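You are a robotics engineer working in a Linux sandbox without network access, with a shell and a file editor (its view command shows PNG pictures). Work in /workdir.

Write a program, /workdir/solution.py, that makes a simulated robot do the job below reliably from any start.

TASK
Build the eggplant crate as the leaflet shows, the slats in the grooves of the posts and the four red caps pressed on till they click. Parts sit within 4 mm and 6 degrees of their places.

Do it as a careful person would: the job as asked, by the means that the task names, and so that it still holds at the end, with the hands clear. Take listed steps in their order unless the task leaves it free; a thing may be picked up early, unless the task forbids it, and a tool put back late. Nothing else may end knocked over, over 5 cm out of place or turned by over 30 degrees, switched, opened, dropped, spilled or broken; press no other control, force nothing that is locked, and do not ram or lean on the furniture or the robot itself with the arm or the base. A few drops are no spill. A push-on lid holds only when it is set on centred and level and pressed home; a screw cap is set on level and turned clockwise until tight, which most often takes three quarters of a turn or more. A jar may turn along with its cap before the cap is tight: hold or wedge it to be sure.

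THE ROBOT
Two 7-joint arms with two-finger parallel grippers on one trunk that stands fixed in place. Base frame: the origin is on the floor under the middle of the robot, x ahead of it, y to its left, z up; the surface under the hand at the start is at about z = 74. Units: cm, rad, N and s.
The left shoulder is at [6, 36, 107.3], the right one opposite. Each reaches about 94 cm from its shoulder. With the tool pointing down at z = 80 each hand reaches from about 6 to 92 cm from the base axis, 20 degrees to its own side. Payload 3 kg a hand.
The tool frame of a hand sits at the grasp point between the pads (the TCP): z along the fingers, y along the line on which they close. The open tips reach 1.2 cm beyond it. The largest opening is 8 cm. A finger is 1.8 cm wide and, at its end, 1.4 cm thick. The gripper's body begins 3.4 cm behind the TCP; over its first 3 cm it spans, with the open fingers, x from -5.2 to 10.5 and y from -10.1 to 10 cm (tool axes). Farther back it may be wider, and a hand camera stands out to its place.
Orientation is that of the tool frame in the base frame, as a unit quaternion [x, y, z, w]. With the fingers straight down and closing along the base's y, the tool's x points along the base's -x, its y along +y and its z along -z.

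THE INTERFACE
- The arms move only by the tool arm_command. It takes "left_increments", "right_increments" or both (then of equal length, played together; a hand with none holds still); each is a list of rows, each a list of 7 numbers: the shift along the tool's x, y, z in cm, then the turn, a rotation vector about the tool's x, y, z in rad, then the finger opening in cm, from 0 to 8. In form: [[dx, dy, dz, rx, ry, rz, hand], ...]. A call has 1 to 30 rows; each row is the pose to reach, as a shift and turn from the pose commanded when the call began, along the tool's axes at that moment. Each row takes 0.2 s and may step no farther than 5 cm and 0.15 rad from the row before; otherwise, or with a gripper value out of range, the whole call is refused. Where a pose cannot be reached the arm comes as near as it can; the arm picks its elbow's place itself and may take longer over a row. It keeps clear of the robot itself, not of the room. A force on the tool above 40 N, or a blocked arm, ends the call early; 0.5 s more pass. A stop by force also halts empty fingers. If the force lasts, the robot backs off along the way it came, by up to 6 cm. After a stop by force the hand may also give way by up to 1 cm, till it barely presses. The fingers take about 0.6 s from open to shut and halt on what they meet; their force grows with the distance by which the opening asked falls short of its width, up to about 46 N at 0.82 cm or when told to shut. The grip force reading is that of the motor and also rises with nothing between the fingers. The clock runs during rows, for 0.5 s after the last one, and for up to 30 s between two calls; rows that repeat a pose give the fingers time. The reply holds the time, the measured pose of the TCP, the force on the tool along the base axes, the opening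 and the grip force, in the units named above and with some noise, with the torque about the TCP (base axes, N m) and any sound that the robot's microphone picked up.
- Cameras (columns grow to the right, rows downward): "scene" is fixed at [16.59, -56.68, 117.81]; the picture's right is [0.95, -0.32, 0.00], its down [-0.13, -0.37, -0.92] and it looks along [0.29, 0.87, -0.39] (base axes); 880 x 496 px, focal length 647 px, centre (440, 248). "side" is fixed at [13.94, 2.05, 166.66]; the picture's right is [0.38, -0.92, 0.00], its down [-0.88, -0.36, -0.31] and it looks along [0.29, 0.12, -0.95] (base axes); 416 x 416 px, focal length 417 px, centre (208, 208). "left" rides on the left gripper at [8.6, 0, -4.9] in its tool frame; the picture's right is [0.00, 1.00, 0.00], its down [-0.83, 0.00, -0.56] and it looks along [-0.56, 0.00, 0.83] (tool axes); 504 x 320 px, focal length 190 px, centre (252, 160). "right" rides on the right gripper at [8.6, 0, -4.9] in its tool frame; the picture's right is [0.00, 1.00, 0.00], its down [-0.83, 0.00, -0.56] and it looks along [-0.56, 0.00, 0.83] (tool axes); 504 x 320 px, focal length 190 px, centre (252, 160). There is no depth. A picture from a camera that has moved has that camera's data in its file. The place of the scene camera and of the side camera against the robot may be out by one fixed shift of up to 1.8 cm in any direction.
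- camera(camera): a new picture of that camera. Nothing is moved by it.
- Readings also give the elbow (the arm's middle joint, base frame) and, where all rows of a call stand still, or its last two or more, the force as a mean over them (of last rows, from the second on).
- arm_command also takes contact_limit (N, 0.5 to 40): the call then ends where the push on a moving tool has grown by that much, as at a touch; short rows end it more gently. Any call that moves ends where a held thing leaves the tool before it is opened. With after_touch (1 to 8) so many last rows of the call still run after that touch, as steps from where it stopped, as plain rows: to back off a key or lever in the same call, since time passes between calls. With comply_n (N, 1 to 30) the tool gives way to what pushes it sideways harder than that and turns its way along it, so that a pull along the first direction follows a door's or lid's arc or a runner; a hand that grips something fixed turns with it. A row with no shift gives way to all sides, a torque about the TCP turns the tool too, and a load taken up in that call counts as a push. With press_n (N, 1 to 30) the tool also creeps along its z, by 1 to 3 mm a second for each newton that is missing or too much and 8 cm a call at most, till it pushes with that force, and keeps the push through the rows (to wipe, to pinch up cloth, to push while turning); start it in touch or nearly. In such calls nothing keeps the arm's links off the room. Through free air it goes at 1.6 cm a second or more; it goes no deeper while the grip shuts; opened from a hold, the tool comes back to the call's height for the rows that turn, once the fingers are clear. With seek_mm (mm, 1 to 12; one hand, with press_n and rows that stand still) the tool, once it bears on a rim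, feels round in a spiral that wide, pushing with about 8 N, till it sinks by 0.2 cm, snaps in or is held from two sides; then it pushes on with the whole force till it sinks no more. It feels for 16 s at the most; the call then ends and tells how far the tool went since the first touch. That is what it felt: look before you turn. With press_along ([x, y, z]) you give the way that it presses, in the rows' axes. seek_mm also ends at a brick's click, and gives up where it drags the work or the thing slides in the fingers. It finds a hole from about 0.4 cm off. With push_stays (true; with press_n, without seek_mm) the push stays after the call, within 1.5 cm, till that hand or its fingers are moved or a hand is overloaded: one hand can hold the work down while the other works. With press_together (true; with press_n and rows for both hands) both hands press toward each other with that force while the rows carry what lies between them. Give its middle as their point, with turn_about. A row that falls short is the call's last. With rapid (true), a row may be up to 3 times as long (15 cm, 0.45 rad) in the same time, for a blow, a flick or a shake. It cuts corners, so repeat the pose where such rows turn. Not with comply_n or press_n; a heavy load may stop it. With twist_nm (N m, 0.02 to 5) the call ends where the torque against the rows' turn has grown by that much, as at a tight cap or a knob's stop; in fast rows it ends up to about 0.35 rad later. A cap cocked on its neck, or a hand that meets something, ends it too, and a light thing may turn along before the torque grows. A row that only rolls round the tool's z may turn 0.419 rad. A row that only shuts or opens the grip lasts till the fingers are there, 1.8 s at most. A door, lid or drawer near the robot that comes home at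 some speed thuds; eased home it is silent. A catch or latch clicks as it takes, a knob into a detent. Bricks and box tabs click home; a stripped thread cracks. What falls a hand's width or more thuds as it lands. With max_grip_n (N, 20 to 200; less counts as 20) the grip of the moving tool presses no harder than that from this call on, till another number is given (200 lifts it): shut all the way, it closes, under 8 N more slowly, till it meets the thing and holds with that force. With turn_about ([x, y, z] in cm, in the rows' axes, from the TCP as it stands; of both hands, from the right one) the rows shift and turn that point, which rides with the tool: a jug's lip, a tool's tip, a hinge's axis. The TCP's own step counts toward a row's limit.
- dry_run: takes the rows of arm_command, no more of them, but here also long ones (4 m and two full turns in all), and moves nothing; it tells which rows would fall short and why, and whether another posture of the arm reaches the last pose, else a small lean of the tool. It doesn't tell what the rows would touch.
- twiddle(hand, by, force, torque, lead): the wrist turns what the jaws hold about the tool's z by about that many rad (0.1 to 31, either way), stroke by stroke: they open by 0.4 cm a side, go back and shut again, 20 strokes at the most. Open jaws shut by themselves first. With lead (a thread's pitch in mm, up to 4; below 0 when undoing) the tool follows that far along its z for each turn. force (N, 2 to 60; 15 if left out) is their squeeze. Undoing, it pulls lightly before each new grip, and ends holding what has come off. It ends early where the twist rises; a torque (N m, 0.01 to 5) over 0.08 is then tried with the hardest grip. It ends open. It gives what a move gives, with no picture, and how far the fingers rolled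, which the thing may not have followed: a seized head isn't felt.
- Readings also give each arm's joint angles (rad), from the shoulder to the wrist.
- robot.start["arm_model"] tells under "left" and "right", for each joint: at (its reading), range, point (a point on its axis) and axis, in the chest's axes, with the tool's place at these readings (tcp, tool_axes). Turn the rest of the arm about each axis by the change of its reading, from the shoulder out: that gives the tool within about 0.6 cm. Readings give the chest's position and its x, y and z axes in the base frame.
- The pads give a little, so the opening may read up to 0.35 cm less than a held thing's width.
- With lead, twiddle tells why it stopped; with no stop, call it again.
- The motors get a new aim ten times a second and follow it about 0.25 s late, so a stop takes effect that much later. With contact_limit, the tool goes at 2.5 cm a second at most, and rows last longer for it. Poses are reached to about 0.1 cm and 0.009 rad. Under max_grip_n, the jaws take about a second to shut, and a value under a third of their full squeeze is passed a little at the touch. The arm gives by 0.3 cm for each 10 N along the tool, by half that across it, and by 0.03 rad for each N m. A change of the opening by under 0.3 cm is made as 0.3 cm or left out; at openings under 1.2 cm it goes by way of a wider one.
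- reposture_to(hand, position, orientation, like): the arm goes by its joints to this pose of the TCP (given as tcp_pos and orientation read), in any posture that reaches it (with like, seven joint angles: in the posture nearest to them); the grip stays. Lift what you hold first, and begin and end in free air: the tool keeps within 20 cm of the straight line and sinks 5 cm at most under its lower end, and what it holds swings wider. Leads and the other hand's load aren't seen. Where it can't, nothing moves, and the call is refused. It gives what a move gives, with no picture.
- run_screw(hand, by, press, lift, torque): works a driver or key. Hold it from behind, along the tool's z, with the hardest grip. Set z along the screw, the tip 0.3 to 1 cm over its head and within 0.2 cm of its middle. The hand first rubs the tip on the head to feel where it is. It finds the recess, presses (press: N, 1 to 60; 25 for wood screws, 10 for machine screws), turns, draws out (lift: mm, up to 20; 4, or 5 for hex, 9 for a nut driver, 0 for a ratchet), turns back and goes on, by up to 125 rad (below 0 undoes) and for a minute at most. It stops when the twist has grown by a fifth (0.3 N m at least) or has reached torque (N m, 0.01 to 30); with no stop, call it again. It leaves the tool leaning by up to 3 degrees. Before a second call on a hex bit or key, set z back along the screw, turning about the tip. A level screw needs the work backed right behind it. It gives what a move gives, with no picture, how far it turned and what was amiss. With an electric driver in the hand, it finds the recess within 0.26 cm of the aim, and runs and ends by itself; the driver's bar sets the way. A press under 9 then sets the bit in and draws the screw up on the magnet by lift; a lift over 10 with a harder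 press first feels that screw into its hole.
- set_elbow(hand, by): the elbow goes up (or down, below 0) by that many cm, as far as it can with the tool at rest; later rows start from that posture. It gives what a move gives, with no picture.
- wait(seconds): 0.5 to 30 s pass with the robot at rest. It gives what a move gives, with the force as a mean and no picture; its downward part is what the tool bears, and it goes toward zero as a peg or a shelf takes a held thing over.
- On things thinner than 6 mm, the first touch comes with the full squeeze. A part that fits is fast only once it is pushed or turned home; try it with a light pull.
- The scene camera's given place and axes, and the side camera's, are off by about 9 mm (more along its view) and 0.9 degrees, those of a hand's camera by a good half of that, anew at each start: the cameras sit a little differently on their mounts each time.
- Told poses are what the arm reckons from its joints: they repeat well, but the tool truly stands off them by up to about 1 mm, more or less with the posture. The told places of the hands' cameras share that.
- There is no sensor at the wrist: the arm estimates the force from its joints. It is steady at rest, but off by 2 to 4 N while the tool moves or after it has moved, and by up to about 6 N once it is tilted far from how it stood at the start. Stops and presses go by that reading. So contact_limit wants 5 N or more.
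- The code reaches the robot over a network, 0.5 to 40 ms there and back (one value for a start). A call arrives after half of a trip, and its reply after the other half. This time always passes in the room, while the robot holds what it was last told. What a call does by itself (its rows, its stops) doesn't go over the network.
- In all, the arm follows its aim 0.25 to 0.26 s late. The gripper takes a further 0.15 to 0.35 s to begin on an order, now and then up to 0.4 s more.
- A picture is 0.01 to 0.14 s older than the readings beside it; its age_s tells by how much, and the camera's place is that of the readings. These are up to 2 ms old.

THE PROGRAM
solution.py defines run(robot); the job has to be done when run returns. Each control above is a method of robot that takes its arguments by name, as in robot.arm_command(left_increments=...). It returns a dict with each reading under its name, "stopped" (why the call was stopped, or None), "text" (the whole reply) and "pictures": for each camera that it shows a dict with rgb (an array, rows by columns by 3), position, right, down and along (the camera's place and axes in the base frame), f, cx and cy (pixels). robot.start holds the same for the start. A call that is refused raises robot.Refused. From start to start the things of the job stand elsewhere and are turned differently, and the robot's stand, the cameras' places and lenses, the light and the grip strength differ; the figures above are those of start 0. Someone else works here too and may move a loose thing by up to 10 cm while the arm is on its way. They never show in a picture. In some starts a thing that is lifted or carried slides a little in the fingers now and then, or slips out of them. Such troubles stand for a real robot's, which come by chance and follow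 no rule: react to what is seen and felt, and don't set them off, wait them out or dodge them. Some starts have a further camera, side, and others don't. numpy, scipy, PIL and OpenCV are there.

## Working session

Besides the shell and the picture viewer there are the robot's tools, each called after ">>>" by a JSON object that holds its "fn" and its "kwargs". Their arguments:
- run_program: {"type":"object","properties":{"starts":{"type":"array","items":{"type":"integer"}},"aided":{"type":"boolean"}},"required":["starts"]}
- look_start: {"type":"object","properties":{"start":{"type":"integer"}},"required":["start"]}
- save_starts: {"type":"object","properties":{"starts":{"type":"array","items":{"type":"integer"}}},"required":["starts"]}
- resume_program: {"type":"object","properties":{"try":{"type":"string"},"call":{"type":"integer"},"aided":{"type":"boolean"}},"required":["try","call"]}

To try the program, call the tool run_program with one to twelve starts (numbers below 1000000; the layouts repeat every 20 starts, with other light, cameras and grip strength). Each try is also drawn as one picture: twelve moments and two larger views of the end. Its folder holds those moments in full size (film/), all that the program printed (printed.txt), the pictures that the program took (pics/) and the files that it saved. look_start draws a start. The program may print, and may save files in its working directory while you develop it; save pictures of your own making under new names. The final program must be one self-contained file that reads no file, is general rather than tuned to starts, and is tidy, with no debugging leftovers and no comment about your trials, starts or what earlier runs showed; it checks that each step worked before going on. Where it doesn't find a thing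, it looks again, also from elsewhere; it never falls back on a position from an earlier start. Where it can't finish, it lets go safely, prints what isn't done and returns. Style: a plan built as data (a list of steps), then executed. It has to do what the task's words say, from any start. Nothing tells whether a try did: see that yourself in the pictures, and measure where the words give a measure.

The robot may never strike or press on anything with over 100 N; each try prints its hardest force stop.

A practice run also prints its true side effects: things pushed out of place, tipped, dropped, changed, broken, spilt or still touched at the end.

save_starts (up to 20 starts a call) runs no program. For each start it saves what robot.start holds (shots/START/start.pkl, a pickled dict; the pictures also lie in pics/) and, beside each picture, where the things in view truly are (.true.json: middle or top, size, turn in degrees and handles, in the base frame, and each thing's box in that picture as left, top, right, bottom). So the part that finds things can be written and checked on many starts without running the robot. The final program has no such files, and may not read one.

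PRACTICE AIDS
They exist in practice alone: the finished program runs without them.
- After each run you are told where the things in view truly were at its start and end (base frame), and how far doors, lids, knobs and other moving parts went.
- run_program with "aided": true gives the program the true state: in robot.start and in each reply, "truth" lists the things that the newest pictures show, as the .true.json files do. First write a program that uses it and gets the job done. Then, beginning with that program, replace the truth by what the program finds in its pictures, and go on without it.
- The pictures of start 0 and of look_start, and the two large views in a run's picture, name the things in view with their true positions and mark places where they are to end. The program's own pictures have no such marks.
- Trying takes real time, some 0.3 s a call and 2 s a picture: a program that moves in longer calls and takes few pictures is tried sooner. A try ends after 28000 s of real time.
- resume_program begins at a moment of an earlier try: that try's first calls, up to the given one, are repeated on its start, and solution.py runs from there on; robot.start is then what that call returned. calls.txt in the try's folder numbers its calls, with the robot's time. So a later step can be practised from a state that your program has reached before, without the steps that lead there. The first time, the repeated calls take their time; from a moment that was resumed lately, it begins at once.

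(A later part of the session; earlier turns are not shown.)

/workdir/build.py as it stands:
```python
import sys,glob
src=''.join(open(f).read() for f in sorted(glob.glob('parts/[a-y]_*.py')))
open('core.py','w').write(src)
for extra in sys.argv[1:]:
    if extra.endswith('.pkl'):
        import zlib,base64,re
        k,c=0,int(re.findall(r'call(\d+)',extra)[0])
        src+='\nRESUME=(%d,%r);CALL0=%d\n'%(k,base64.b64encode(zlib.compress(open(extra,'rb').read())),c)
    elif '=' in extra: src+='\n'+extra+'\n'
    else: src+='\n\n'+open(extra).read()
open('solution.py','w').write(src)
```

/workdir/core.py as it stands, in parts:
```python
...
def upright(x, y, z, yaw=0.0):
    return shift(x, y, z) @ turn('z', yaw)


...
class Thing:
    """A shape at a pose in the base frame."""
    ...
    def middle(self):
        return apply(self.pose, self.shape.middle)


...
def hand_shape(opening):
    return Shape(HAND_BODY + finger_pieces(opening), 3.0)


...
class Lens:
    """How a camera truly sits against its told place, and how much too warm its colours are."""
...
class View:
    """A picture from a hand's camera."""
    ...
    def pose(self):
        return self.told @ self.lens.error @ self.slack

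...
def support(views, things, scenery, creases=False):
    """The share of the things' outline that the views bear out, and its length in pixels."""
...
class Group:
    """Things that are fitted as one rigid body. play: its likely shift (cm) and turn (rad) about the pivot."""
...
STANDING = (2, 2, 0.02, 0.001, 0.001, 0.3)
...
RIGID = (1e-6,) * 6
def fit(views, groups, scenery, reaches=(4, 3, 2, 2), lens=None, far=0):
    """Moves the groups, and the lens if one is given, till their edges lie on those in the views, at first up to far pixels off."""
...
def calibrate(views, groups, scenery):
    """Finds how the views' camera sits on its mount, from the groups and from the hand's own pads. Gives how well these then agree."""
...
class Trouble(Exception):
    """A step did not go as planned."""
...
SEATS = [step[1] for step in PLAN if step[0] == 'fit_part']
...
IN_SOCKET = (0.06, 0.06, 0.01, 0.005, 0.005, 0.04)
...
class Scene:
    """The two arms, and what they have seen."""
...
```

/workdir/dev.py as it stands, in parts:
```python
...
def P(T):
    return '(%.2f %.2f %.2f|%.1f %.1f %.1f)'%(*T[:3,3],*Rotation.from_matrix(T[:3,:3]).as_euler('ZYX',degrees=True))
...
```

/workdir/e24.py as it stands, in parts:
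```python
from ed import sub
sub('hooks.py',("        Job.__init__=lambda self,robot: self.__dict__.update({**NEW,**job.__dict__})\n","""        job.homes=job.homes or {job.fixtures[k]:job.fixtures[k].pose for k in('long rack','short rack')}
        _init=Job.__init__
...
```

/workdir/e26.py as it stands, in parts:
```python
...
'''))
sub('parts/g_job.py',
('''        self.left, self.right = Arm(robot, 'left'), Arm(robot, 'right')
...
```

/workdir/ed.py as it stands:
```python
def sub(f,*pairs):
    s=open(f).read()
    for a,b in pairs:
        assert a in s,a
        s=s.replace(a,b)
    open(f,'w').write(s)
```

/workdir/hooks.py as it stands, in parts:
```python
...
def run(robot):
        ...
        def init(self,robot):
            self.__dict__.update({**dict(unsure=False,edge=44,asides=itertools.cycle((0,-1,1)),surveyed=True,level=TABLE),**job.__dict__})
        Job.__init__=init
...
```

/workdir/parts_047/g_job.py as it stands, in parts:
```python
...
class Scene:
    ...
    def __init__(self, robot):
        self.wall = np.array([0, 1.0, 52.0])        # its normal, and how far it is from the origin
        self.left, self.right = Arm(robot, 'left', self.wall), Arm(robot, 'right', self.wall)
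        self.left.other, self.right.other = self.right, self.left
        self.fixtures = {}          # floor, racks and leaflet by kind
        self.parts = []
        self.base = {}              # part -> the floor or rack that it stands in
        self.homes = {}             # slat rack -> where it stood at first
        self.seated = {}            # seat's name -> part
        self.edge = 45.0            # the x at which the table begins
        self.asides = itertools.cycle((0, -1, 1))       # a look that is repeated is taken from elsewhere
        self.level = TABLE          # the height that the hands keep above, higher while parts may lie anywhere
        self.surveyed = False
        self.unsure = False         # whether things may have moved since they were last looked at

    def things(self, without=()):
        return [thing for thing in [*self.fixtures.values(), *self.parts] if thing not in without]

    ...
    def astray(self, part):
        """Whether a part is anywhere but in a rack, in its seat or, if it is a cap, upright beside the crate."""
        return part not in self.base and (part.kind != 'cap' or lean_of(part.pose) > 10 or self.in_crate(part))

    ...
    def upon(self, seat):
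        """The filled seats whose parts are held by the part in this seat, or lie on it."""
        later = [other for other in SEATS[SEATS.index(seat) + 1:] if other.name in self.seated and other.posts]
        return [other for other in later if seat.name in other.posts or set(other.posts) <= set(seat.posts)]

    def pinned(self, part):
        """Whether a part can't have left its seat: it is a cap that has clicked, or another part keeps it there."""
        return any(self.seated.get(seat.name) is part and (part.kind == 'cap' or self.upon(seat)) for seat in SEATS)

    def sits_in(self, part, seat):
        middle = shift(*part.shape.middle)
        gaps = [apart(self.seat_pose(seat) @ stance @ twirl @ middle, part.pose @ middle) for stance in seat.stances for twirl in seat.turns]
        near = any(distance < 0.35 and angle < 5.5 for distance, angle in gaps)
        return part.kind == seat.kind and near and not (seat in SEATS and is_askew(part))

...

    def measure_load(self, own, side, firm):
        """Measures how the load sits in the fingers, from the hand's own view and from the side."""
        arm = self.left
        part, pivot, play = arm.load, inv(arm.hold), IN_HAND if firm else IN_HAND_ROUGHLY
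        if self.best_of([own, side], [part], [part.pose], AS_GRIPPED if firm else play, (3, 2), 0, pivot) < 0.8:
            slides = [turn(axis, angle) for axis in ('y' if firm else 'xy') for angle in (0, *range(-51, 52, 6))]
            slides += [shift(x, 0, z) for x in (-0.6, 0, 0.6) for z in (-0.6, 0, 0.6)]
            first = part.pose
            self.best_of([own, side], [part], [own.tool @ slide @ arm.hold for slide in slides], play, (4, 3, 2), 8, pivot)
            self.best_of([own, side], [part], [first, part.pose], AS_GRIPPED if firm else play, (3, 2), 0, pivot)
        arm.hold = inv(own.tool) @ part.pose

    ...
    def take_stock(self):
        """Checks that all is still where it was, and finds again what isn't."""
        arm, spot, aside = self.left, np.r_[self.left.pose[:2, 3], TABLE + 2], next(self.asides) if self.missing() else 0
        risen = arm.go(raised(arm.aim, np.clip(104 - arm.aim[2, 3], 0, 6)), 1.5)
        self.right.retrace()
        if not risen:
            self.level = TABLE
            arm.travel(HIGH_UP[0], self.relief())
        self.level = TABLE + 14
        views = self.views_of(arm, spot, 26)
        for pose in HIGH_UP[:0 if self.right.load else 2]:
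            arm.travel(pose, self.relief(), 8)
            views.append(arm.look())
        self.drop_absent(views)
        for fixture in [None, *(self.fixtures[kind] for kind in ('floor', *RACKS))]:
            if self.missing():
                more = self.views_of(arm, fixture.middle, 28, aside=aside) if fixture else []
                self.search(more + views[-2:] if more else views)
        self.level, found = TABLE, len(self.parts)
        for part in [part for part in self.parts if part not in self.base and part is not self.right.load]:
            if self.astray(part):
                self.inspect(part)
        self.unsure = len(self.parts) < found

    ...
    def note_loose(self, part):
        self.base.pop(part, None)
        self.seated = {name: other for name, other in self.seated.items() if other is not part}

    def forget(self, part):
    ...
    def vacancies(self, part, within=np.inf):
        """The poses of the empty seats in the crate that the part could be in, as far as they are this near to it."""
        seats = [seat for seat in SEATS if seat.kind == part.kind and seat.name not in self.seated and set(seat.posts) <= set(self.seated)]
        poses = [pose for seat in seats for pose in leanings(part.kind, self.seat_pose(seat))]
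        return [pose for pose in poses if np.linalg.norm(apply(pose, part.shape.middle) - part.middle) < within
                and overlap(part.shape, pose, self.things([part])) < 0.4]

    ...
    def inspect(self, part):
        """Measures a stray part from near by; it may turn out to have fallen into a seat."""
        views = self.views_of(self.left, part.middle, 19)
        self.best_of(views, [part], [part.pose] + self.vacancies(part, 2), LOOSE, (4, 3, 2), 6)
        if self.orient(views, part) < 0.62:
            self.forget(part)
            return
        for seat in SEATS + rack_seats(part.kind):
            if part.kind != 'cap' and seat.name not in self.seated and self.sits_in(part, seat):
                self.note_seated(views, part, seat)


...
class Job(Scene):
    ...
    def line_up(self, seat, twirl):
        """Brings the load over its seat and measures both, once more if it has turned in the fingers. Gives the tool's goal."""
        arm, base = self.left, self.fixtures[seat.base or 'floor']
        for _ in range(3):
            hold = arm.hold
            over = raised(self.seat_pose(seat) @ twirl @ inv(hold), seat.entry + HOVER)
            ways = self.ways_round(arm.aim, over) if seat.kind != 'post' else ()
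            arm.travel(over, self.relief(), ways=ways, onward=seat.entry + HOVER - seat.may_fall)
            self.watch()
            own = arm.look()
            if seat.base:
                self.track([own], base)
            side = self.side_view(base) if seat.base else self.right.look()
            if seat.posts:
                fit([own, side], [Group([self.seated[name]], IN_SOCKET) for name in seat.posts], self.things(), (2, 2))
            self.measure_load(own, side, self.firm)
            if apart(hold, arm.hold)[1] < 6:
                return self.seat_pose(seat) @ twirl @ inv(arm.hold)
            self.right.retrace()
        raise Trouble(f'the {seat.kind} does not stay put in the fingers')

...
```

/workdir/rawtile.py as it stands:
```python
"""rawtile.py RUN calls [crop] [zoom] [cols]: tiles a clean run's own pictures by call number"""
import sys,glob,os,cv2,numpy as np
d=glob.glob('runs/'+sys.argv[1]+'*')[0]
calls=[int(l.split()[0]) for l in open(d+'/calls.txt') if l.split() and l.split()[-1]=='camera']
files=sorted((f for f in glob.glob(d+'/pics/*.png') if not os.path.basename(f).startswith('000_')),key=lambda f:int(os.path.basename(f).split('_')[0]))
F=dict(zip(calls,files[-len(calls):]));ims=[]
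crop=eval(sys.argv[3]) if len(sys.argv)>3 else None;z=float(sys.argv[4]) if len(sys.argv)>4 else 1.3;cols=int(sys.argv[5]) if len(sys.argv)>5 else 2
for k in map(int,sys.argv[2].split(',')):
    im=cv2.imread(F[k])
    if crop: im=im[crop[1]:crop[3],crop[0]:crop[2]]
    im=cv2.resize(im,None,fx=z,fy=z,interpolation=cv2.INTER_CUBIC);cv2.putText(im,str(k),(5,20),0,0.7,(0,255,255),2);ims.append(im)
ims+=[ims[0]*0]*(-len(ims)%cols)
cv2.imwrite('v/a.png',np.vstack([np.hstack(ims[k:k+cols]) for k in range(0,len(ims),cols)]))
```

View /workdir/v/a.png

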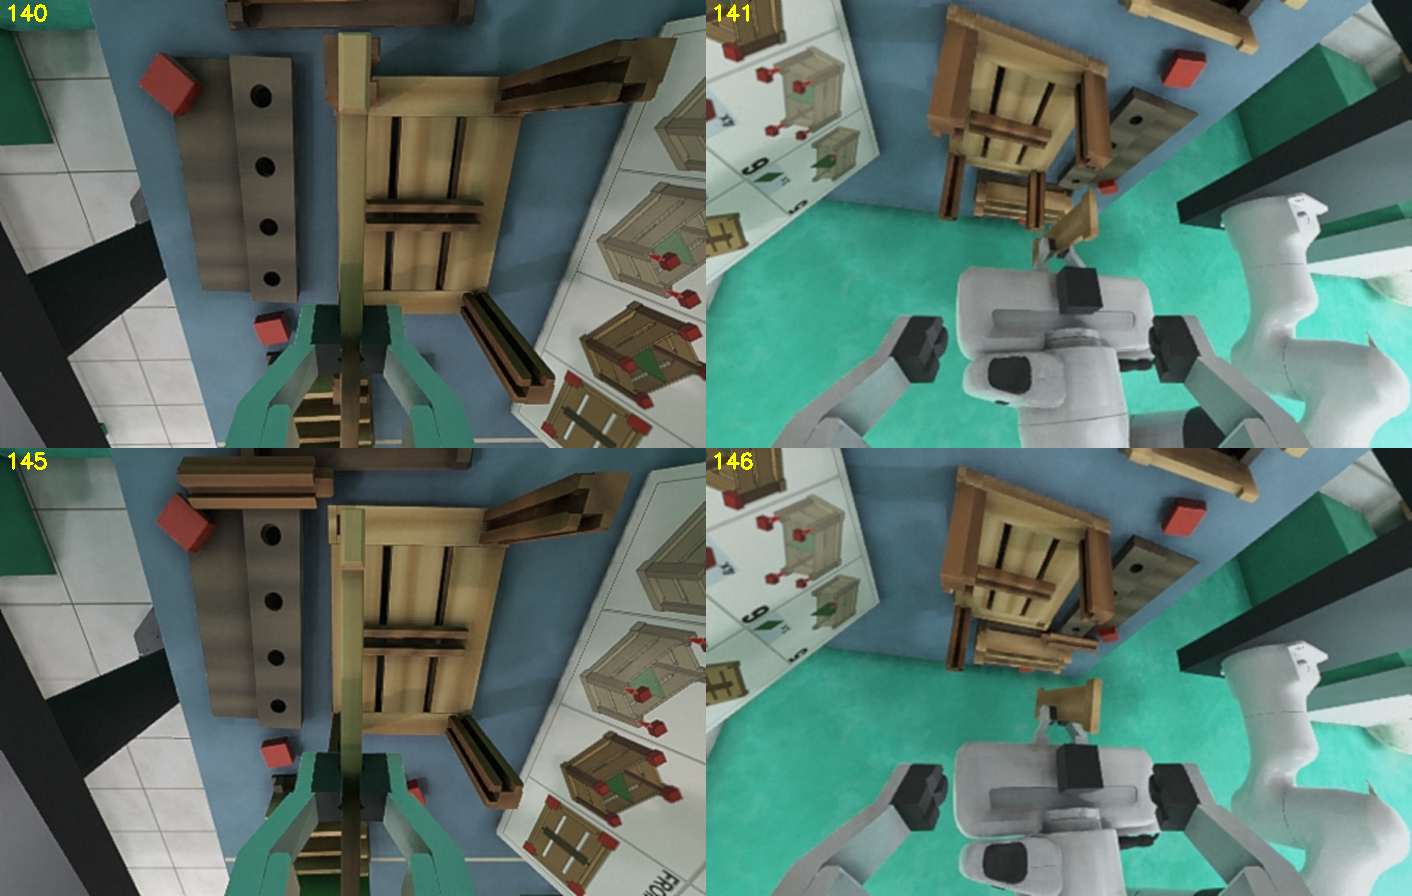

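```bash
cd /workdir && cat parts/b_kit.py | sed -n 1,145p; sed -n 1,120p parts/f_plan.py
```

```text
# ------------------------------------------------------------------ the kit and the hand

TABLE = 74.0
TABLE_AREA = (20, -26), (95, 70)
TABLE_WARMTH = -0.26                    # the log of its red over its blue
WORK_WIDTH = 73.0                       # from the wall to just past the tape line
DECK = 1.8                              # top of the crate's floor
CORNER = (9.5, 6.2)                     # the sockets, from the floor's middle
POST_HEIGHT, TENON, SLAT_HEIGHT, DIVIDER_HEIGHT, CAP_HEIGHT, CAP_DEPTH = 9.7, 1.5, 4.4, 8.2, 1.55, 0.8
LONG, SHORT = 17.8, 11.2
RACK_BED, RACK_PITCH = 0.8, 3.4


def floor_shape(socket=0.73):
    x, y = CORNER
    pieces = [box(-8.1, 8.1, -2.2, 2.2, 0, DECK)]
    for a in SIGNS:
        pieces += [box(a * 8.1, a * 10.9, socket - y, y - socket, 0, DECK), box(-8.1, 8.1, a * 3.0, a * 7.4, 0, DECK),
                   box(a * 0.5, a * 1.23, -4.95, 4.95, DECK, 3.2)]
        for b in SIGNS:
            beside = b * (y - socket), b * (y + socket), 0, DECK
            pieces += [box(a * 8.1, a * 10.9, b * (y + socket), b * 7.6, 0, DECK),
                       box(a * 8.1, a * (x - socket), *beside), box(a * (x + socket), a * 10.9, *beside)]
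    return Shape(pieces)


def post_shape(groove=0.4, tenon=0.665, bevel=0.12):
    """Origin in the middle of the shoulder; the grooves face +x and +y."""
    def lip(x0, x1, y0, y1):
        return loft((0, x0, x1, y0, y1), (POST_HEIGHT - 0.28, x0, x1, y0, y1),
                    (POST_HEIGHT, x0 + bevel, x1 - bevel, y0 + bevel, y1 - bevel))
    tip = tenon - bevel
    return Shape([box(-1.2, 0.5, -1.2, 0.5, 0, POST_HEIGHT),
                  lip(0.38, 1.2, -1.2, -groove), lip(-1.2, -groove, 0.38, 1.2), lip(groove, 1.2, groove, 1.2),
                  loft((0, -tenon, tenon, -tenon, tenon), (0.3 - TENON, -tenon, tenon, -tenon, tenon), (-TENON, -tip, tip, -tip, tip))])


def board(x0, x1, height, bevel=0.08):
    whole, slim = (x0, x1, -0.35, 0.35), (x0 + bevel, x1 - bevel, bevel - 0.35, 0.35 - bevel)
    return loft((0, *slim), (0.3, *whole), (height - 0.3, *whole), (height, *slim))


def slat_shape(length):
    """Origin in the middle of the foot, x along the slat."""
    end = length / 2
    return Shape([box(1.6 - end, end - 1.6, -0.35, 0.35, 0.5, SLAT_HEIGHT - 0.5),
                  board(-end, 1.6 - end, SLAT_HEIGHT), board(end - 1.6, end, SLAT_HEIGHT)])


def cap_shape(outer=1.53, inner=1.25):
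    """Origin in the middle of the socket's rim."""
    walls = [box(a * inner, a * outer, -outer, outer, 0, CAP_DEPTH) for a in SIGNS]
    walls += [box(-inner, inner, a * inner, a * outer, 0, CAP_DEPTH) for a in SIGNS]
    return Shape([box(-outer, outer, -outer, outer, CAP_DEPTH, CAP_HEIGHT), *walls], 0.15)


def rack_slots(count):
    return [RACK_PITCH * ((count - 1) / 2 - k) for k in range(count)]


def rack_shape(length, count):
    end, side = length / 2, RACK_PITCH * count / 2 - 0.1
    cuts = [side] + [y + d for y in rack_slots(count) for d in (0.5, -0.5)] + [-side]
    return Shape([box(-end - 0.35, end + 0.35, -side, side, 0, 0.62)] +
                 [box(a * (end - 1.3), a * (end - 0.3), y0, y1, 0.62, 2.07) for a in SIGNS for y0, y1 in zip(cuts[::2], cuts[1::2])])


SHAPES = {
    'floor': floor_shape(),
    'post': post_shape(),
    'long slat': slat_shape(LONG),
    'short slat': slat_shape(SHORT),
    'divider': Shape([board(-5.67, 5.67, DIVIDER_HEIGHT, 0.06)]),
    'cap': cap_shape(),
    'post rack': Shape([box(-2.3, 2.3, -10.8, 10.8, 0, 1.95), box(-8.05, -2.3, -10.8, 10.8, 0, 0.4)]),
    'long rack': rack_shape(LONG, 4),
    'short rack': rack_shape(SHORT, 5),
    'leaflet': Shape([apply(shift(z=0.55) @ turn('y', 29.6), box(0, 0.15, -20.9, 20.9, 0, 30.3))], 0.5),
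}

# The parts: how many there are, and what they look like.
KIT = {'long slat': (4, 'wood'), 'post': (4, 'wood'), 'short slat': (4, 'wood'), 'divider': (1, 'green'), 'cap': (4, 'red')}
QUARTERS = (0, 90, 180, 270)


def turns_of(kind, yaws, flips=(0,)):
    """Turns of a part about its middle."""
    middle = shift(*SHAPES[kind].middle)
    return [middle @ turn('z', yaw) @ turn('x', flip) @ inv(middle) for flip in flips for yaw in yaws]


# The turns that leave a part the same, and those that leave it nearly the same to look at.
ALIKE = {'post': [np.eye(4)], 'cap': turns_of('cap', QUARTERS),
         **{kind: turns_of(kind, (0, 180), (0, 180)) for kind in ('long slat', 'short slat', 'divider')}}
MISTAKABLE = {'post': [shift(z=z) @ T for z in (0, -1.5, 1.5) for T in turns_of('post', QUARTERS, (0, 180))],
              'cap': turns_of('cap', (0, 90), QUARTERS),
              **{kind: [shift(x, 0, z) for x in (0, -1.5, 1.5) for z in (0, -0.5, 0.5)] for kind in ('long slat', 'short slat', 'divider')}}

# What each rack holds when it is full, and where.
RACKS = {
    'long rack': [('long slat', shift(0, y, RACK_BED)) for y in rack_slots(4)],
    'short rack': [(kind, shift(0, y, RACK_BED)) for kind, y in zip(['short slat'] * 4 + ['divider'], rack_slots(5))],
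    'post rack': [('post', shift(0, y, 1.95)) for y in (8.1, 2.7, -2.7, -8.1)],
}

# How a slat stands that has tipped against either side of its slot.
TIPPED = [shift(z=1.0) @ turn('x', lean) @ shift(z=-0.92) for lean in (-11, 11)]

# The hand camera on its mount, in the tool frame.
MOUNT = frame(np.array([(0, 1, 0), (-0.8268, 0, -0.5625), (-0.5625, 0, 0.8268)]).T, (8.6, 0, -4.9))

HAND_BODY = [
    loft((-3.4, -1.7, 1.7, -9.4, 9.4), (-4.5, -2.0, 2.0, -10.3, 10.1), (-9.0, -3.2, 3.2, -10.3, 10.2), (-12.5, -3.2, 3.2, -9.5, 10.2)),
    box(-5.25, -2.0, -1.7, 1.7, -8.2, -4.5),                                            # box on its back
    np.array([(x, y, z) for x, z in ((9.25, -4.8), (11.1, -7.2), (9.2, -8.6), (7.4, -6.1)) for y in (-1.25, 1.25)]),    # camera
    np.array([(x, y, z) for x, z in ((2.5, -9.0), (8.0, -6.7), (8.4, -7.7), (2.9, -10.0)) for y in (-0.5, 0.5)]),       # its stalk
    box(-6.0, 5.0, -9.3, 5.0, -16.0, -10.7), box(-6.0, 6.0, -6.0, 6.0, -27.0, -16.0),   # wrist
]


def finger_pieces(opening):
    half = opening / 2
    return [piece * (1, side, 1) for side in SIGNS for piece in (
        box(-0.9, 0.9, half, half + 1.4, -0.7, 1.2),
        loft((-0.6, -0.95, 0.95, half + 0.5, half + 1.45), (-2.3, -1.05, 1.05, half + 0.3, half + 2.55),
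             (-3.5, -1.05, 1.05, half + 0.3, half + 2.55)))]


@lru_cache(maxsize=None)
def finger_shape(opening):
    return Shape(finger_pieces(opening), 1.0)


def pad_shape():
    """The dark pads of the open fingers as the hand's camera sees them, without their rounded inner edges."""
    shape = Shape([loft((-0.55, -0.9, 0.9, 4 * side, 4.87 * side), (0.96, -0.9, 0.9, 4 * side, 4.96 * side)) for side in SIGNS], 0.15)
    shape.step = shape.step * (abs(shape.points[:, 1]) > 4.25)
    return shape


@lru_cache(maxsize=None)
def hand_shape(opening):
    return Shape(HAND_BODY + finger_pieces(opening), 3.0)


# ------------------------------------------------------------------ grips

def tightness(relief, points):
    """0 with room all round the points, more as it gets tight, infinite without room."""
    gap = relief.wall_gap(points)
    for cost, margin in ((0, 0.875), (1, 0.5), (3, 0.25)):
        if gap > margin and relief.rise(points, margin) < -0.2:
            return cost
    return np.inf


def strain(arm, pose, *heights):
    """What speaks against the arm's going to the pose and to these heights over it."""
    lean = 180 - lean_of(pose)
    ease = min(arm.ease(raised(pose, height)) for height in (0, *heights)) if lean < 92 else 0
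    return 3 * (1 - ease) + 0.08 * max(lean - 35, 0) if ease > 0.1 else np.inf


class Grip:
    """A way to take a thing. tool: the tool's pose in its frame; nudge: how the shutting fingers turn it first.

    A grip that isn't firm may leave the thing at any angle in the fingers. A shallow one needs the tips right down on what it lies on."""

    def __init__(self, tool, nudge, width, opening, cost, firm=True, shallow=False):
        self.tool, self.approach, self.width, self.opening = tool, nudge @ tool, width, round(opening, 1)
        self.cost, self.firm, self.shallow = cost, firm, shallow


def grips_from_above(width, opening, top, bite, along=(0,), across=(0,), yaws=(0, 180), pitches=range(-30, 31, 5), nudges=()):
    """Grips whose tips go as far as bite under the top. A nudge is (axis, degrees, extra opening)."""
    grips = []
    for x, y, yaw, pitch, (axis, angle, extra) in itertools.product(along, across, yaws, pitches, [('x', 0, 0), *nudges]):
        tips = 1.2 * np.cos(np.radians(pitch)) + 0.9 * abs(np.sin(np.radians(pitch)))
        cost = 0.25 * np.hypot(x, y) + 0.04 * abs(pitch - 5) + 4 * extra
        grips.append(Grip(tool_pose(x, y, top - bite + tips, yaw, pitch), turn(axis, angle), width, opening + extra, cost))
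    return sorted(grips, key=lambda grip: grip.cost)


def rack_grips(length, count):
    """Grips on the teeth beside a rack's slots."""
    across = [y + aside for y in rack_slots(count - 1) for aside in (0, -0.5, 0.5)] + [side * (RACK_PITCH * count / 2 + 0.3) for side in SIGNS]
    return grips_from_above(1.0, 3.0, 2.07, 1.0, (0.8 - length / 2, length / 2 - 0.8), across, (90, 270), range(-30, 31, 10))


LEANS = [('x', 5, 0.3), ('x', -5, 0.3)]

# The grips for things that stand as they should.
GRIPS = {
    'post': grips_from_above(2.4, 4.0, POST_HEIGHT, 2.6, yaws=QUARTERS),
    'long slat': grips_from_above(0.7, 1.9, SLAT_HEIGHT - 0.5, 1.8, (0, -2, 2, -4, 4, -6, 6), nudges=LEANS),
    'short slat': grips_from_above(0.7, 1.9, SLAT_HEIGHT - 0.5, 1.8, (0, -1, 1, -2, 2, -2.5, 2.5, -3, 3), nudges=LEANS),
    'divider': grips_from_above(0.7, 2.4, DIVIDER_HEIGHT, 2.0, (0, -2, 2)),
    'cap': grips_from_above(3.1, 4.6, CAP_HEIGHT, 1.3, yaws=QUARTERS, pitches=range(-30, 46, 5), nudges=[('z', 8, 0.3), ('z', -8, 0.3)]),
    'long rack': rack_grips(LONG, 4),
    'short rack': rack_grips(SHORT, 5),
}


class Pinch:
    """Two opposite faces of a part, round a point between them. The fingers set them square if they are off by less than give."""

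    def __init__(self, kind, axis, width, point, give=-1):
        self.axis, self.width, self.point, self.give = np.eye(3)[axis], width, np.array(point, float), give
        grid = np.mgrid[-2.45:2.5:0.1, -2.45:2.5:0.1].reshape(2, -1).T @ np.delete(np.eye(3), axis, 0) + point
        self.faces = [face[SHAPES[kind].depth(face) > 0] for face in (grid + side * (width / 2 - 0.1) * self.axis for side in SIGNS)]

    def area(self, tool):
        """How much of the faces, in square cm, the pads of a tool at this pose would cover."""
        seen = [apply(inv(tool), face) for face in self.faces]
        return 0.01 * min(((abs(face[:, 0]) < 0.9) & (abs(face[:, 2] - 0.3) < 0.9)).sum() for face in seen)


def slat_pinches(kind, length):
    places = np.linspace(1.1 - length / 2, length / 2 - 1.1, int(length / 1.6))
    return [Pinch(kind, 1, 0.7, (x, 0, SLAT_HEIGHT / 2), 22) for x in places] + \
           [Pinch(kind, 2, 3.4 if abs(x) < length / 2 - 2.4 else SLAT_HEIGHT, (x, 0, SLAT_HEIGHT / 2)) for x in places]


PINCHES = {
    'post': [Pinch('post', axis, 2.4, (0, 0, z), 9) for axis in (0, 1) for z in (1.0, 3.0, 5.0, 7.0, 8.6)],
    'long slat': slat_pinches('long slat', LONG),
    'short slat': slat_pinches('short slat', SHORT),
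    'divider': [Pinch('divider', 1, 0.7, (x, 0, z), 22) for x in (-4.4, -2, 0, 2, 4.4) for z in (1.2, 4.1, 7.0)],
    'cap': [Pinch('cap', axis, 3.1, (0, 0, z), 9) for axis in (0, 1) for z in (0.2, 0.8, 1.45)] + [Pinch('cap', 2, CAP_HEIGHT, (0, 0, 0.78))],
}


def loose_grips(part, relief):
    """The grips that there is room for on a part that lies any way up. The relief includes the part."""
    grips, skews = [], (0, -8, 8, -25, 25, 45) if part.kind == 'cap' else (0, -8, 8)
    for pinch, side in itertools.product(PINCHES[part.kind], SIGNS):
        point, axis = apply(part.pose, pinch.point), part.pose[:3, :3] @ pinch.axis * side
        slope, yaw = np.degrees(np.arcsin(axis[2].clip(-1, 1))), np.degrees(np.arctan2(-axis[0], axis[1]))
        rolls = {round(slope - np.clip(slope, -less, less)) for less in (0, 8, 20, 50)}
        for roll, skew, pitch in itertools.product([roll for roll in rolls if abs(roll) < 35], skews, range(-60, 61, 10)):
            axes = turn('z', yaw + skew) @ turn('x', roll) @ turn('y', pitch) @ frame(DOWN)
            off = np.degrees(np.arccos(min(axes[:3, 1] @ axis, 1)))
            way = unit(UP - axes[2, 1] * axes[:3, 1])
            for extra in (1.3, 2.2, 3.2)[:1 + int(off > 5) + int(off > 15)] if off < 52 else ():
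                opening = round(pinch.width + extra, 1)
                rise = max(relief.rise(apply(shift(*point) @ axes, hand_skin(opening)), 0.25) + 0.22, 0)
                approach = inv(part.pose) @ shift(*(point + way * rise / way[2])) @ axes
                area = pinch.area(approach) if rise < 3.5 else 0
                if area > 0.25:
                    firm, middle = off <= pinch.give and area > 0.8, shift(*pinch.point)
                    squaring = unit(np.cross(pinch.axis * side, approach[:3, 1])) * np.radians(off) * (off < 40 or pinch.width < 1)
                    nudge = middle @ twist(np.r_[0, 0, 0, squaring]) @ inv(middle)
                    cost = 0.2 * np.linalg.norm(point - part.middle) + 0.03 * abs(pitch) + 0.08 * (off + abs(roll)) + 3 * max(1.8 - area, 0)
                    grips.append(Grip(inv(nudge) @ approach, nudge, pinch.width, opening, cost, firm, rise > 0 and area < 1.2))
                    break
    return sorted(grips, key=lambda grip: grip.cost)


def righted(pose, most=7):
    """The pose of a slat that has tipped in its slot, turned back so far that it can't jam there."""
    roll = roll_of(pose)
    return pose @ shift(z=0.9) @ turn('x', np.clip(roll, -most, most) - roll) @ shift(z=-0.9)
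```

```bash
cd /workdir && sed -n 120,269p parts/f_plan.py; cat t100.py | head -50
```

```text
def leanings(kind, pose):
    """The ways in which a part may stand in the crate's seat at this pose: the divider has room to lean between its rails."""
    return [pose @ shift(z=0.7) @ turn('x', lean) @ shift(z=-0.7) for lean in ((0, -4, 4, -8, 8, -11, 11) if kind == 'divider' else (0,))]


def is_askew(part):
    """Whether the part is the divider, and leans so far that it may tip over against a rail."""
    return part.kind == 'divider' and abs(roll_of(part.pose)) > 2.5


def lying(part):
    """The part as it would lie flat on the bare table."""
    axes = part.pose[:3, {'post': [0, 1], 'cap': [0, 1, 2]}.get(part.kind, [1])].T
    axis = max([*axes, *-axes], key=lambda axis: axis[2])
    pose = twist(np.r_[part.middle, unit(np.cross(axis, UP)) * np.arccos(min(axis[2], 1))]) @ shift(*-part.middle) @ part.pose
    return Thing(part.kind, shift(z=TABLE - apply(pose, part.shape.corners)[:, 2].min()) @ pose)


def heading(part):
    """The way that a part's length runs over the table, in degrees."""
    x, y, _ = part.pose[:3, np.ptp(part.shape.corners, axis=0).argmax()]
    return np.degrees(np.arctan2(y, x))


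def touches(part, alone):
    """Tool poses that set the fingertips on top of a part, the best first. alone: the part's own relief."""
    long_way = np.eye(3)[np.ptp(part.shape.corners, axis=0).argmax()] * (part.shape.radius - 2.6)
    steep = itertools.product((0,), (0, 20, -20, 40), (0, -0.8, 0.8), range(0, 360, 30))
    slanting = itertools.product((0, 20, -20), (50, -40), (0,), range(0, 360, 10))
    for roll, pitch, along, yaw in itertools.chain(steep, slanting):
        spot = apply(part.pose, part.shape.middle + along * long_way) * (1, 1, 0)
        tips = tool_pose(*spot[:2], alone.rise(spot[None], 1.5), heading(part) + yaw, pitch, roll)
        yield tips @ shift(0.9 * np.sign(pitch), 1.4 * np.sign(roll), -1.2)


def shortest_way(yaw, passable, arrived, step=1.5, most=24):
    """The fewest level shifts, on a grid turned by yaw, that lead over passable ones to one that has arrived."""
    axes, ways, queue = step * turn('z', yaw)[:2, :2], {(0, 0): []}, [(0, 0)]
    for cell in queue:
        if len(ways[cell]) > 1 and arrived(*axes @ cell):
            return ways[cell]
        for move in sorted(itertools.product((-1, 0, 1), repeat=2), key=lambda move: np.hypot(*move)):
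            near = cell[0] + move[0], cell[1] + move[1]
            if near not in ways and len(ways[cell]) < most:
                ways[near] = ways[cell] + [shift(*axes @ near)]
                queue += [near] * bool(passable(*axes @ near))
    return None


# ------------------------------------------------------------------ places for parts

class Seat:
    """The place of a part on a base: the floor, a rack or, with None, the table. entry: how far over it the part first meets that."""

    def __init__(self, name, kind, pose, entry, base='floor', posts=(), may_fall=0.0, turns=None, cost=0.0):
        self.name, self.kind, self.pose, self.entry, self.base = name, kind, pose, entry, base
        self.posts, self.may_fall, self.turns, self.cost = posts, may_fall, turns or ALIKE[kind], cost
        self.stances = [np.eye(4)] + TIPPED * (base in ('long rack', 'short rack'))

    def ways_in(self, pose, tool):
        """Ways for the tool, from just over the seat at this pose till the part is caught in it; tool: its pose at the very end.

        A slat goes between the posts one end first, and leans on that post while the other end follows."""
        if len(self.posts) < 2:
            return [[raised(tool, self.entry + 0.25), raised(tool, max(self.entry - 0.6, 0))]]
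        tilt = np.degrees(0.9 / np.ptp(SHAPES[self.kind].corners[:, 0]))
        stops = (-0.2, 0.75, tilt), (-0.2, 0, tilt), (0.2, 0, tilt), (0.2, -0.9, tilt), (0, -1.4, 0)
        return [[pose @ shift(end * x, 0, self.entry + z) @ turn('y', end * angle) @ inv(pose) @ tool for x, z, angle in stops] for end in SIGNS]

    def release(self, relief, tool, opening):
        """What speaks against letting go with the tool at this pose, and how much higher it must stay for want of room."""
        best = (np.inf, self.may_fall)
        for height in np.arange(0, self.may_fall + 0.01, 0.4):
            if 2 * height < best[0]:
                cost = tightness(relief, apply(raised(tool, height), hand_skin(round(opening, 1)))) + 2 * height
                best = (cost, height) if cost < best[0] else best
        return best


VICE = frame(np.array([(0, 0, 1), (1, 0, 0), (0, 1, 0)]).T, (47, 2, 99))


class Vice(Seat):
    """The right hand, held level and rolled by some degrees, as a place for a slat: it takes the slat's end, to turn it on edge."""

    def __init__(self, kind, roll):
        self.tool, corners = VICE @ turn('z', roll), SHAPES[kind].corners
        pose = self.tool @ turn('y', -90) @ shift(corners[:, 0].max() - 1.0, 0, -corners[:, 2].max() / 2)
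        super().__init__('right hand', kind, pose, 0, None, cost=3)
        self.hand = cKDTree(apply(self.tool, hand_skin(2.6)))

    def release(self, relief, tool, opening):
        gap = self.hand.query(apply(tool, hand_skin(round(opening, 1))[::3]), distance_upper_bound=3)[0].min()
        return (max(3 - gap, 0) + 0.06 * (180 - lean_of(tool)) if gap > 0.9 else np.inf), 0.0


def rack_seats(kind):
    entry, turns = (TENON, turns_of(kind, QUARTERS)) if kind == 'post' else (1.3, None)
    return [Seat('rack', kind, place, entry, rack, turns=turns, cost=2)
            for rack, held in RACKS.items() if kind in dict(held) for _, place in held]


def table_seats(kind, spot):
    """Ways to lay a part down at a spot on the table, the more costly the farther it then is from standing as it should."""
    shape, seats = SHAPES[kind], []
    lies = {'post': [(90, 15)], 'cap': [(0, 6), (90, 16), (180, 31)]}.get(kind, [(0, 10), (90, 25)])
    for (tilt, cost), yaw in itertools.product(lies, range(0, 360, 30)):
        pose = turn('z', yaw) @ turn('y' if kind in ('post', 'cap') else 'x', tilt) @ shift(*-shape.middle)
        pose = shift(*spot, TABLE - apply(pose, shape.corners)[:, 2].min()) @ pose
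        seats.append(Seat('table', kind, pose, 0.5, None, may_fall=0.8, turns=turns_of(kind, QUARTERS) if kind == 'post' else None, cost=cost))
    return seats


def post_seat(a, b):
    yaw = {(-1, -1): 0, (1, -1): 90, (1, 1): 180, (-1, 1): -90}[a, b]
    return Seat(('post', a, b), 'post', upright(a * CORNER[0], b * CORNER[1], DECK, yaw), TENON)


def slat_seat(length, side, ring):
    kind, z = length + ' slat', ring * SLAT_HEIGHT
    pose = upright(0, side * CORNER[1], DECK + z) if length == 'long' else upright(side * CORNER[0], 0, DECK + z, 90)
    posts = [('post', end, side) if length == 'long' else ('post', side, end) for end in SIGNS]
    return Seat((kind, side, ring), kind, pose, POST_HEIGHT - z, posts=posts, may_fall=4.0 if ring == 0 else 0.0)


def cap_seat(a, b):
    pose = shift(a * CORNER[0], b * CORNER[1], DECK + POST_HEIGHT - CAP_DEPTH)
    return Seat(('cap', a, b), 'cap', pose, CAP_DEPTH, posts=[('post', a, b)])


# ------------------------------------------------------------------ the plan

CORNERS = list(itertools.product(SIGNS, SIGNS))

PLAN = [
    ('survey',),
    *(('fit_part', post_seat(*corner)) for corner in CORNERS),
    *(('fit_part', slat_seat(length, side, ring)) for ring in (0, 1) for length in ('long', 'short') for side in SIGNS),
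    ('fit_part', Seat(('divider',), 'divider', upright(0, 0, DECK, 90), POST_HEIGHT)),
    ('restore_racks',),
    *(('fit_part', cap_seat(*corner)) for corner in CORNERS),
    ('restore_racks',),
    ('check_divider',),
    ('clear_hands',),
]

SEATS = [step[1] for step in PLAN if step[0] == 'fit_part']
MAX_MISHAPS = 10                        # in a row, without a further part set in
from dev import *
d='runs/041_start163/pics/'
L,R=Lens(),Lens()
def V(k,side='left',w=8,other=None):
    p=json.load(open(d+'%03d_%s.json'%(k,side)));p['rgb']=np.array(Image.open(d+'%03d_%s.png'%(k,side)).convert('RGB'));return View(p,L if side=='left' else R,w,other)
F=upright(58.6,22.1,74,92)
floor=Thing('floor',F);parts=[Thing(s.kind,F@s.pose) for s in SEATS if s.kind not in('cap','divider')]
div=Thing('divider',F@upright(0,0,DECK,90));crate=[floor]+parts;seat=upright(0,0,DECK,90)
vs=[V(k) for k in (490,493,496,499)]
print('cal',calibrate(vs,[Group(crate,STANDING)],crate+[div]),P(floor.pose))
S=Scene.__new__(Scene);S.things=lambda without=():crate+[div]
def report(name,views):
    for lean in (0,-5,5,-10,10):
        div.pose=floor.pose@seat@shift(z=1.0)@turn('x',lean)@shift(z=-1.0)
        sh=S.best_of(views,[div],[div.pose],FREE);mid=shift(*div.shape.middle)
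        print(name,lean,'%.2f'%sh,D(inv(floor.pose@seat@mid)@div.pose@mid))
report('490',vs)
o=V(435,w=1.9);fit([o],[Group(crate,STANDING)],crate+[div],(4,3,2),far=8);print(P(floor.pose))
r=V(436,'right',8,Thing('hand',o.tool,hand_shape(1.9)));calibrate([r],[Group(crate,RIGID)],crate+[div])
report('435+436',[o,r]);report('435',[o])
```

```bash
cd /workdir && cat > t110.py <<'E'
import glob,re,numpy as np
v=[]
for f in sorted(glob.glob('runs/0[2-4]*/log.txt')):
    step=''
    for l in open(f):
        if l.startswith('=='): step=l[:60].strip()
        m=re.match(r'\s+fit #(\d+) post 1 v2 .* sup (\S+) (\S+)',l)
        if m: v.append((float(m[2]),float(m[3]),f[5:-8],m[1],step))
a=np.array([x[:2] for x in v]);print(len(v),np.percentile(a[:,0],[0,0.1,0.5,1,2,5,10,50]),np.percentile(a[:,1],[0,1,5,50]))
for x in sorted(v)[:25]: print(x)
E
python t110.py; grep -n "def support" -A22 parts/c_vision.py
```

```text
1683 [0.55    0.59364 0.7     0.7282  0.76    0.8     0.82    0.9    ] [ 25.    91.46 166.   290.  ]
(0.55, 249.0, '029_start133', '943', "== fit_part ('cap', 1, -1) #929 t 2251")
(0.58, 303.0, '026_start86', '550', '== hand_over right hand  #514 t 1542')
(0.6, 236.0, '029_start135', '851', "== fit_part ('cap', 1, -1) #838 t 1641")
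(0.62, 456.0, '020_start4', '396', "== fit_part ('short slat', 1, 1) #382 t 984")
(0.64, 40.0, '027_start100', '400', "== fit_part ('cap', 1, 1) #389 t 1252")
(0.65, 43.0, '029_start124', '548', "== fit_part ('cap', 1, 1) #537 t 1359")
(0.65, 67.0, '027_start103', '1403', "== fit_part ('cap', 1, -1) #1385 t 2693")
(0.68, 204.0, '022_start70', '352', "== fit_part ('long slat', -1, 1) #338 t 735")
(0.7, 171.0, '028_start130', '295', "== fit_part ('long slat', -1, 1) #249 t 804")
(0.7, 279.0, '022_start70', '331', "== fit_part ('short slat', 1, 0) #318 t 692")
(0.71, 65.0, '027_start101', '726', "== fit_part ('cap', 1, -1) #714 t 1608")
(0.71, 101.0, '022_start70', '651', "== fit_part ('cap', 1, 1) #639 t 1313")
(0.71, 211.0, '026_start95', '318', "== fit_part ('long slat', 1, 0) #301 t 1140")
(0.71, 245.0, '033_start129', '1412', '== take_stock #981 t 1999')
(0.71, 414.0, '033_start129', '1412', '== take_stock #981 t 1999')
(0.72, 262.0, '020_start2', '508', "== fit_part ('cap', 1, 1) #491 t 1191")
(0.72, 364.0, '029_start133', '856', "== fit_part ('short slat', 1, 1) #842 t 2067")
(0.73, 286.0, '029_start122', '644', "== fit_part ('cap', -1, 1) #624 t 1462")
(0.74, 189.0, '033_start139', '159', "== fit_part ('long slat', 1, 0) #146 t 690")
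(0.74, 191.0, '026_start95', '400', "== fit_part ('long slat', -1, 1) #384 t 1418")
(0.74, 296.0, '020_start4', '435', "== fit_part ('cap', -1, -1) #422 t 1071")
(0.74, 304.0, '026_start82', '1356', "== fit_part ('cap', -1, -1) #1318 t 3403")
(0.74, 384.0, '022_start71', '430', "== fit_part ('short slat', 1, 1) #417 t 975")
(0.74, 597.0, '040_start155', '101', '== take_stock #49 t 1134')
(0.75, 150.0, '033_start136', '779', "== fit_part ('long slat', 1, 1) #760 t 2022")
143:def support(views, things, scenery, creases=False):
144-    """The share of the things' outline that the views bear out, and its length in pixels."""
145-    met = whole = 0.0
146-    for view, thing in itertools.product(views, things):
147-        edges = Edges(view, thing, scenery).search(2)
148-        sharp = (thing.shape.face_a * thing.shape.face_b).sum(1)[edges.index] < 0.8
149-        length = edges.length * (edges.outline | (sharp & creases))
150-        met += (length * np.clip((edges.strength - 2) / 4, 0, 1) * np.clip(1.6 - abs(edges.offset), 0, 1)).sum()
151-        whole += length.sum()
152-    return met / max(whole, 30), whole
153-
154-
155-def is_reversed(views, cap, scenery):
156-    """Whether most views show the uneven shades of a socket where the cap's top should be, or a plain face where its socket should."""
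157-    votes = 0
158-    for view, (z, side) in itertools.product(views, ((CAP_HEIGHT, 1), (0, -1))):
159-        points = apply(cap.pose, np.c_[np.mgrid[-1.25:1.25:11j, -1.25:1.25:11j].reshape(2, -1).T, np.full(121, z)])
160-        to_eye, pixels = view.pose[:3, 3] - points.mean(0), view.project(points)
161-        facing = side * unit(to_eye) @ cap.pose[:3, 2]
162-        if facing > 0.3 and np.linalg.norm(to_eye) < 32 and view.shows(pixels).all() and view.covered(points, {*scenery} - {cap}).mean() < 0.05:
163-            dark, middling, bright = np.percentile(sample(view.soft, pixels[None])[0, :, 0], (10, 50, 90))
164-            votes += side * np.sign((bright - dark) * facing - 0.17 * middling)
165-    return votes > 0
```

```bash
cd /workdir && python build.py && cat > t111.py <<'E'
from dev import *
import glob,os
d='runs/047_start173'
calls=[int(l.split()[0]) for l in open(d+'/calls.txt') if l.split() and l.split()[-1]=='camera']
files=sorted((f for f in glob.glob(d+'/pics/*.png') if not os.path.basename(f).startswith('000_')),key=lambda f:int(os.path.basename(f).split('_')[0]))
Fi=dict(zip(calls,files[-len(calls):]))
L,R=Lens(),Lens()
def V(k,w=8,other=None):
    f=Fi[k];p=json.load(open(f[:-4]+'.json'));p['rgb']=np.array(Image.open(f).convert('RGB'));return View(p,L if 'left' in f else R,w,other)
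F=upright(65.2,26.0,74,89);floor=Thing('floor',F)
vs=[V(k) for k in (8,11,14,17,20)]
print('cal',calibrate(vs,[Group([floor],STANDING)],[floor]),P(floor.pose))
S=Scene.__new__(Scene)
def case(a,b,w,seats):
    parts=[Thing(s.kind,floor.pose@s.pose) for s in seats];crate=[floor]+parts;S.things=lambda without=():crate
    o=V(a,w);fit([o],[Group(crate,STANDING)],crate,(4,3,2),far=8)
    r=V(b,8,Thing('hand',o.tool,hand_shape(w)));r.lens=Lens();calibrate([r],[Group(crate,RIGID)],crate)
    out=[]
    for p in parts[:4]:
        b4=p.pose;fit([o,r],[Group([p],IN_SOCKET)],crate,(2,2));out.append('%s %.2f %.0f'%(p.pose[:2,3].round(0).tolist(),*support([o,r],[p],crate)));p.pose=b4
    print(a,b,out)
for s in SEATS[:12]: print(s.name,(floor.pose@s.pose)[:3,3].round(1))
def near(pts): return [s for s in SEATS[4:12] if any(np.linalg.norm((floor.pose@s.pose)[:3,3]-p)<2.5 for p in pts)]
order=[(59,26,75.8),(71,26,75.8),(65,36,75.8),(65,16,75.8),(59,26,80.2),(71,26,80.2),(65,36,80.2),(65,16,80.2)]
for a,b,w,n in((140,141,.7,0),(145,146,.7,0),(169,170,.7,1),(190,191,.7,2),(213,214,.7,3),(233,234,.7,4),(283,284,.7,6),(323,324,.7,8),(342,343,3.1,8)):
    case(a,b,w,SEATS[:4]+near(order[:n]))
E
python t111.py 2>&1 | tail -22
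```

```text
cal 0.8830624786059329 (65.43 25.38 73.99|88.3 -0.0 0.0)
('post', -1, -1) [71.3 15.7 75.8]
('post', -1, 1) [59.  16.1 75.8]
('post', 1, -1) [71.9 34.7 75.8]
('post', 1, 1) [59.5 35.1 75.8]
('long slat', -1, 0) [71.6 25.2 75.8]
('long slat', 1, 0) [59.2 25.6 75.8]
('short slat', -1, 0) [65.2 15.9 75.8]
('short slat', 1, 0) [65.7 34.9 75.8]
('long slat', -1, 1) [71.6 25.2 80.2]
('long slat', 1, 1) [59.2 25.6 80.2]
('short slat', -1, 1) [65.2 15.9 80.2]
('short slat', 1, 1) [65.7 34.9 80.2]
140 141 ['[71.0, 16.0] 0.96 666', '[59.0, 16.0] 0.89 331', '[72.0, 35.0] 0.92 702', '[60.0, 35.0] 0.77 406']
145 146 ['[71.0, 17.0] 0.98 529', '[58.0, 17.0] 0.64 403', '[71.0, 36.0] 0.91 618', '[59.0, 36.0] 0.47 394']
169 170 ['[71.0, 17.0] 0.89 308', '[58.0, 17.0] 0.88 598', '[71.0, 36.0] 0.86 438', '[59.0, 36.0] 0.30 676']
190 191 ['[71.0, 17.0] 0.99 595', '[58.0, 17.0] 0.92 334', '[71.0, 36.0] 0.76 320', '[59.0, 36.0] 0.34 476']
213 214 ['[71.0, 17.0] 0.94 475', '[58.0, 17.0] 0.86 348', '[71.0, 36.0] 0.77 270', '[59.0, 36.0] 0.22 506']
233 234 ['[71.0, 17.0] 0.90 514', '[58.0, 17.0] 0.72 317', '[71.0, 36.0] 0.92 448', '[59.0, 36.0] 0.28 189']
283 284 ['[71.0, 17.0] 0.91 541', '[58.0, 17.0] 0.76 339', '[71.0, 36.0] 0.83 289', '[59.0, 36.0] 0.35 393']
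323 324 ['[71.0, 17.0] 0.96 393', '[58.0, 17.0] 0.87 465', '[71.0, 36.0] 0.83 317', '[59.0, 36.0] 0.32 395']
342 343 ['[71.0, 17.0] 0.90 108', '[58.0, 17.0] 0.81 320', '[71.0, 36.0] 0.89 531', '[59.0, 36.0] 0.22 396']
```

```bash
cd /workdir && cat > e120.py <<'E'
from ed import sub
sub('parts/g_job.py',
("""        self.unsure = False         # whether things may have moved since they were last looked at
""","""        self.unsure = False         # whether things may have moved since they were last looked at
        self.doubted = []           # posts that did not show in their sockets
"""),
("""        return any(self.seated.get(seat.name) is part and (part.kind == 'cap' or self.upon(seat)) for seat in SEATS)
""","""        return (part.kind == 'cap' and part in self.seated.values()) or (self.resting_on(part) and part not in self.doubted)
"""),
("""    def pinned(self, part):
""","""    def resting_on(self, part):
        return [self.seated[other.name] for seat in SEATS if self.seated.get(seat.name) is part for other in self.upon(seat)]

    def pinned(self, part):
"""),
("""    def measure_load(self, own, side, firm):
""","""    def measure_posts(self, views, posts):
        \"\"\"Measures posts in their sockets, and checks that they are there: a slat that jams can draw one out.\"\"\"
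        fit(views, [Group([post], IN_SOCKET) for post in posts], self.things(), (2, 2))
        self.doubted = [post for post in posts if support(views, [post], self.things())[0] < 0.52]
        if self.doubted:
            raise Trouble('a post does not show in its socket')

    def measure_load(self, own, side, firm):
"""),
("""                fit([own, side], [Group([self.seated[name]], IN_SOCKET) for name in seat.posts], self.things(), (2, 2))
""","""                self.measure_posts([own, side], [self.seated[name] for name in seat.posts])
"""),
("""        self.base.pop(part, None)
        self.seated = {name: other for name, other in self.seated.items() if other is not part}
""","""        loose = [part, *self.resting_on(part)]
        self.base = {other: base for other, base in self.base.items() if other not in loose}
        self.seated = {name: other for name, other in self.seated.items() if other not in loose}
"""),
("""        for part in [part for part in self.parts if part not in self.base and part is not self.right.load]:
            if self.astray(part):
                self.inspect(part)
""","""        for part in sorted(self.parts, key=lambda part: (part.kind != 'post', part.middle[2])):
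            if self.astray(part) and part is not self.right.load:
                self.inspect(part)
"""),
("""            if part.kind != 'cap' and seat.name not in self.seated and self.sits_in(part, seat):
""","""            if part.kind != 'cap' and self.is_open(seat) and self.sits_in(part, seat):
"""),
("""        seats = [seat for seat in SEATS if seat.kind == part.kind and seat.name not in self.seated and set(seat.posts) <= set(self.seated)]
""","""        seats = [seat for seat in SEATS if seat.kind == part.kind and self.is_open(seat)]
"""),
("""    def sits_in(self, part, seat):
""","""    def is_open(self, seat):
        return seat.name not in self.seated and set(seat.posts) <= set(self.seated)

    def sits_in(self, part, seat):
"""),
)
sub('hooks.py',("dict(unsure=False,edge=44,","dict(doubted=[],unsure=False,edge=44,"))
E
python e120.py && python build.py && python rawtile.py 047_start173 343,158 "(120,200,230,300)" 6 2
```

```text
(no output)
```

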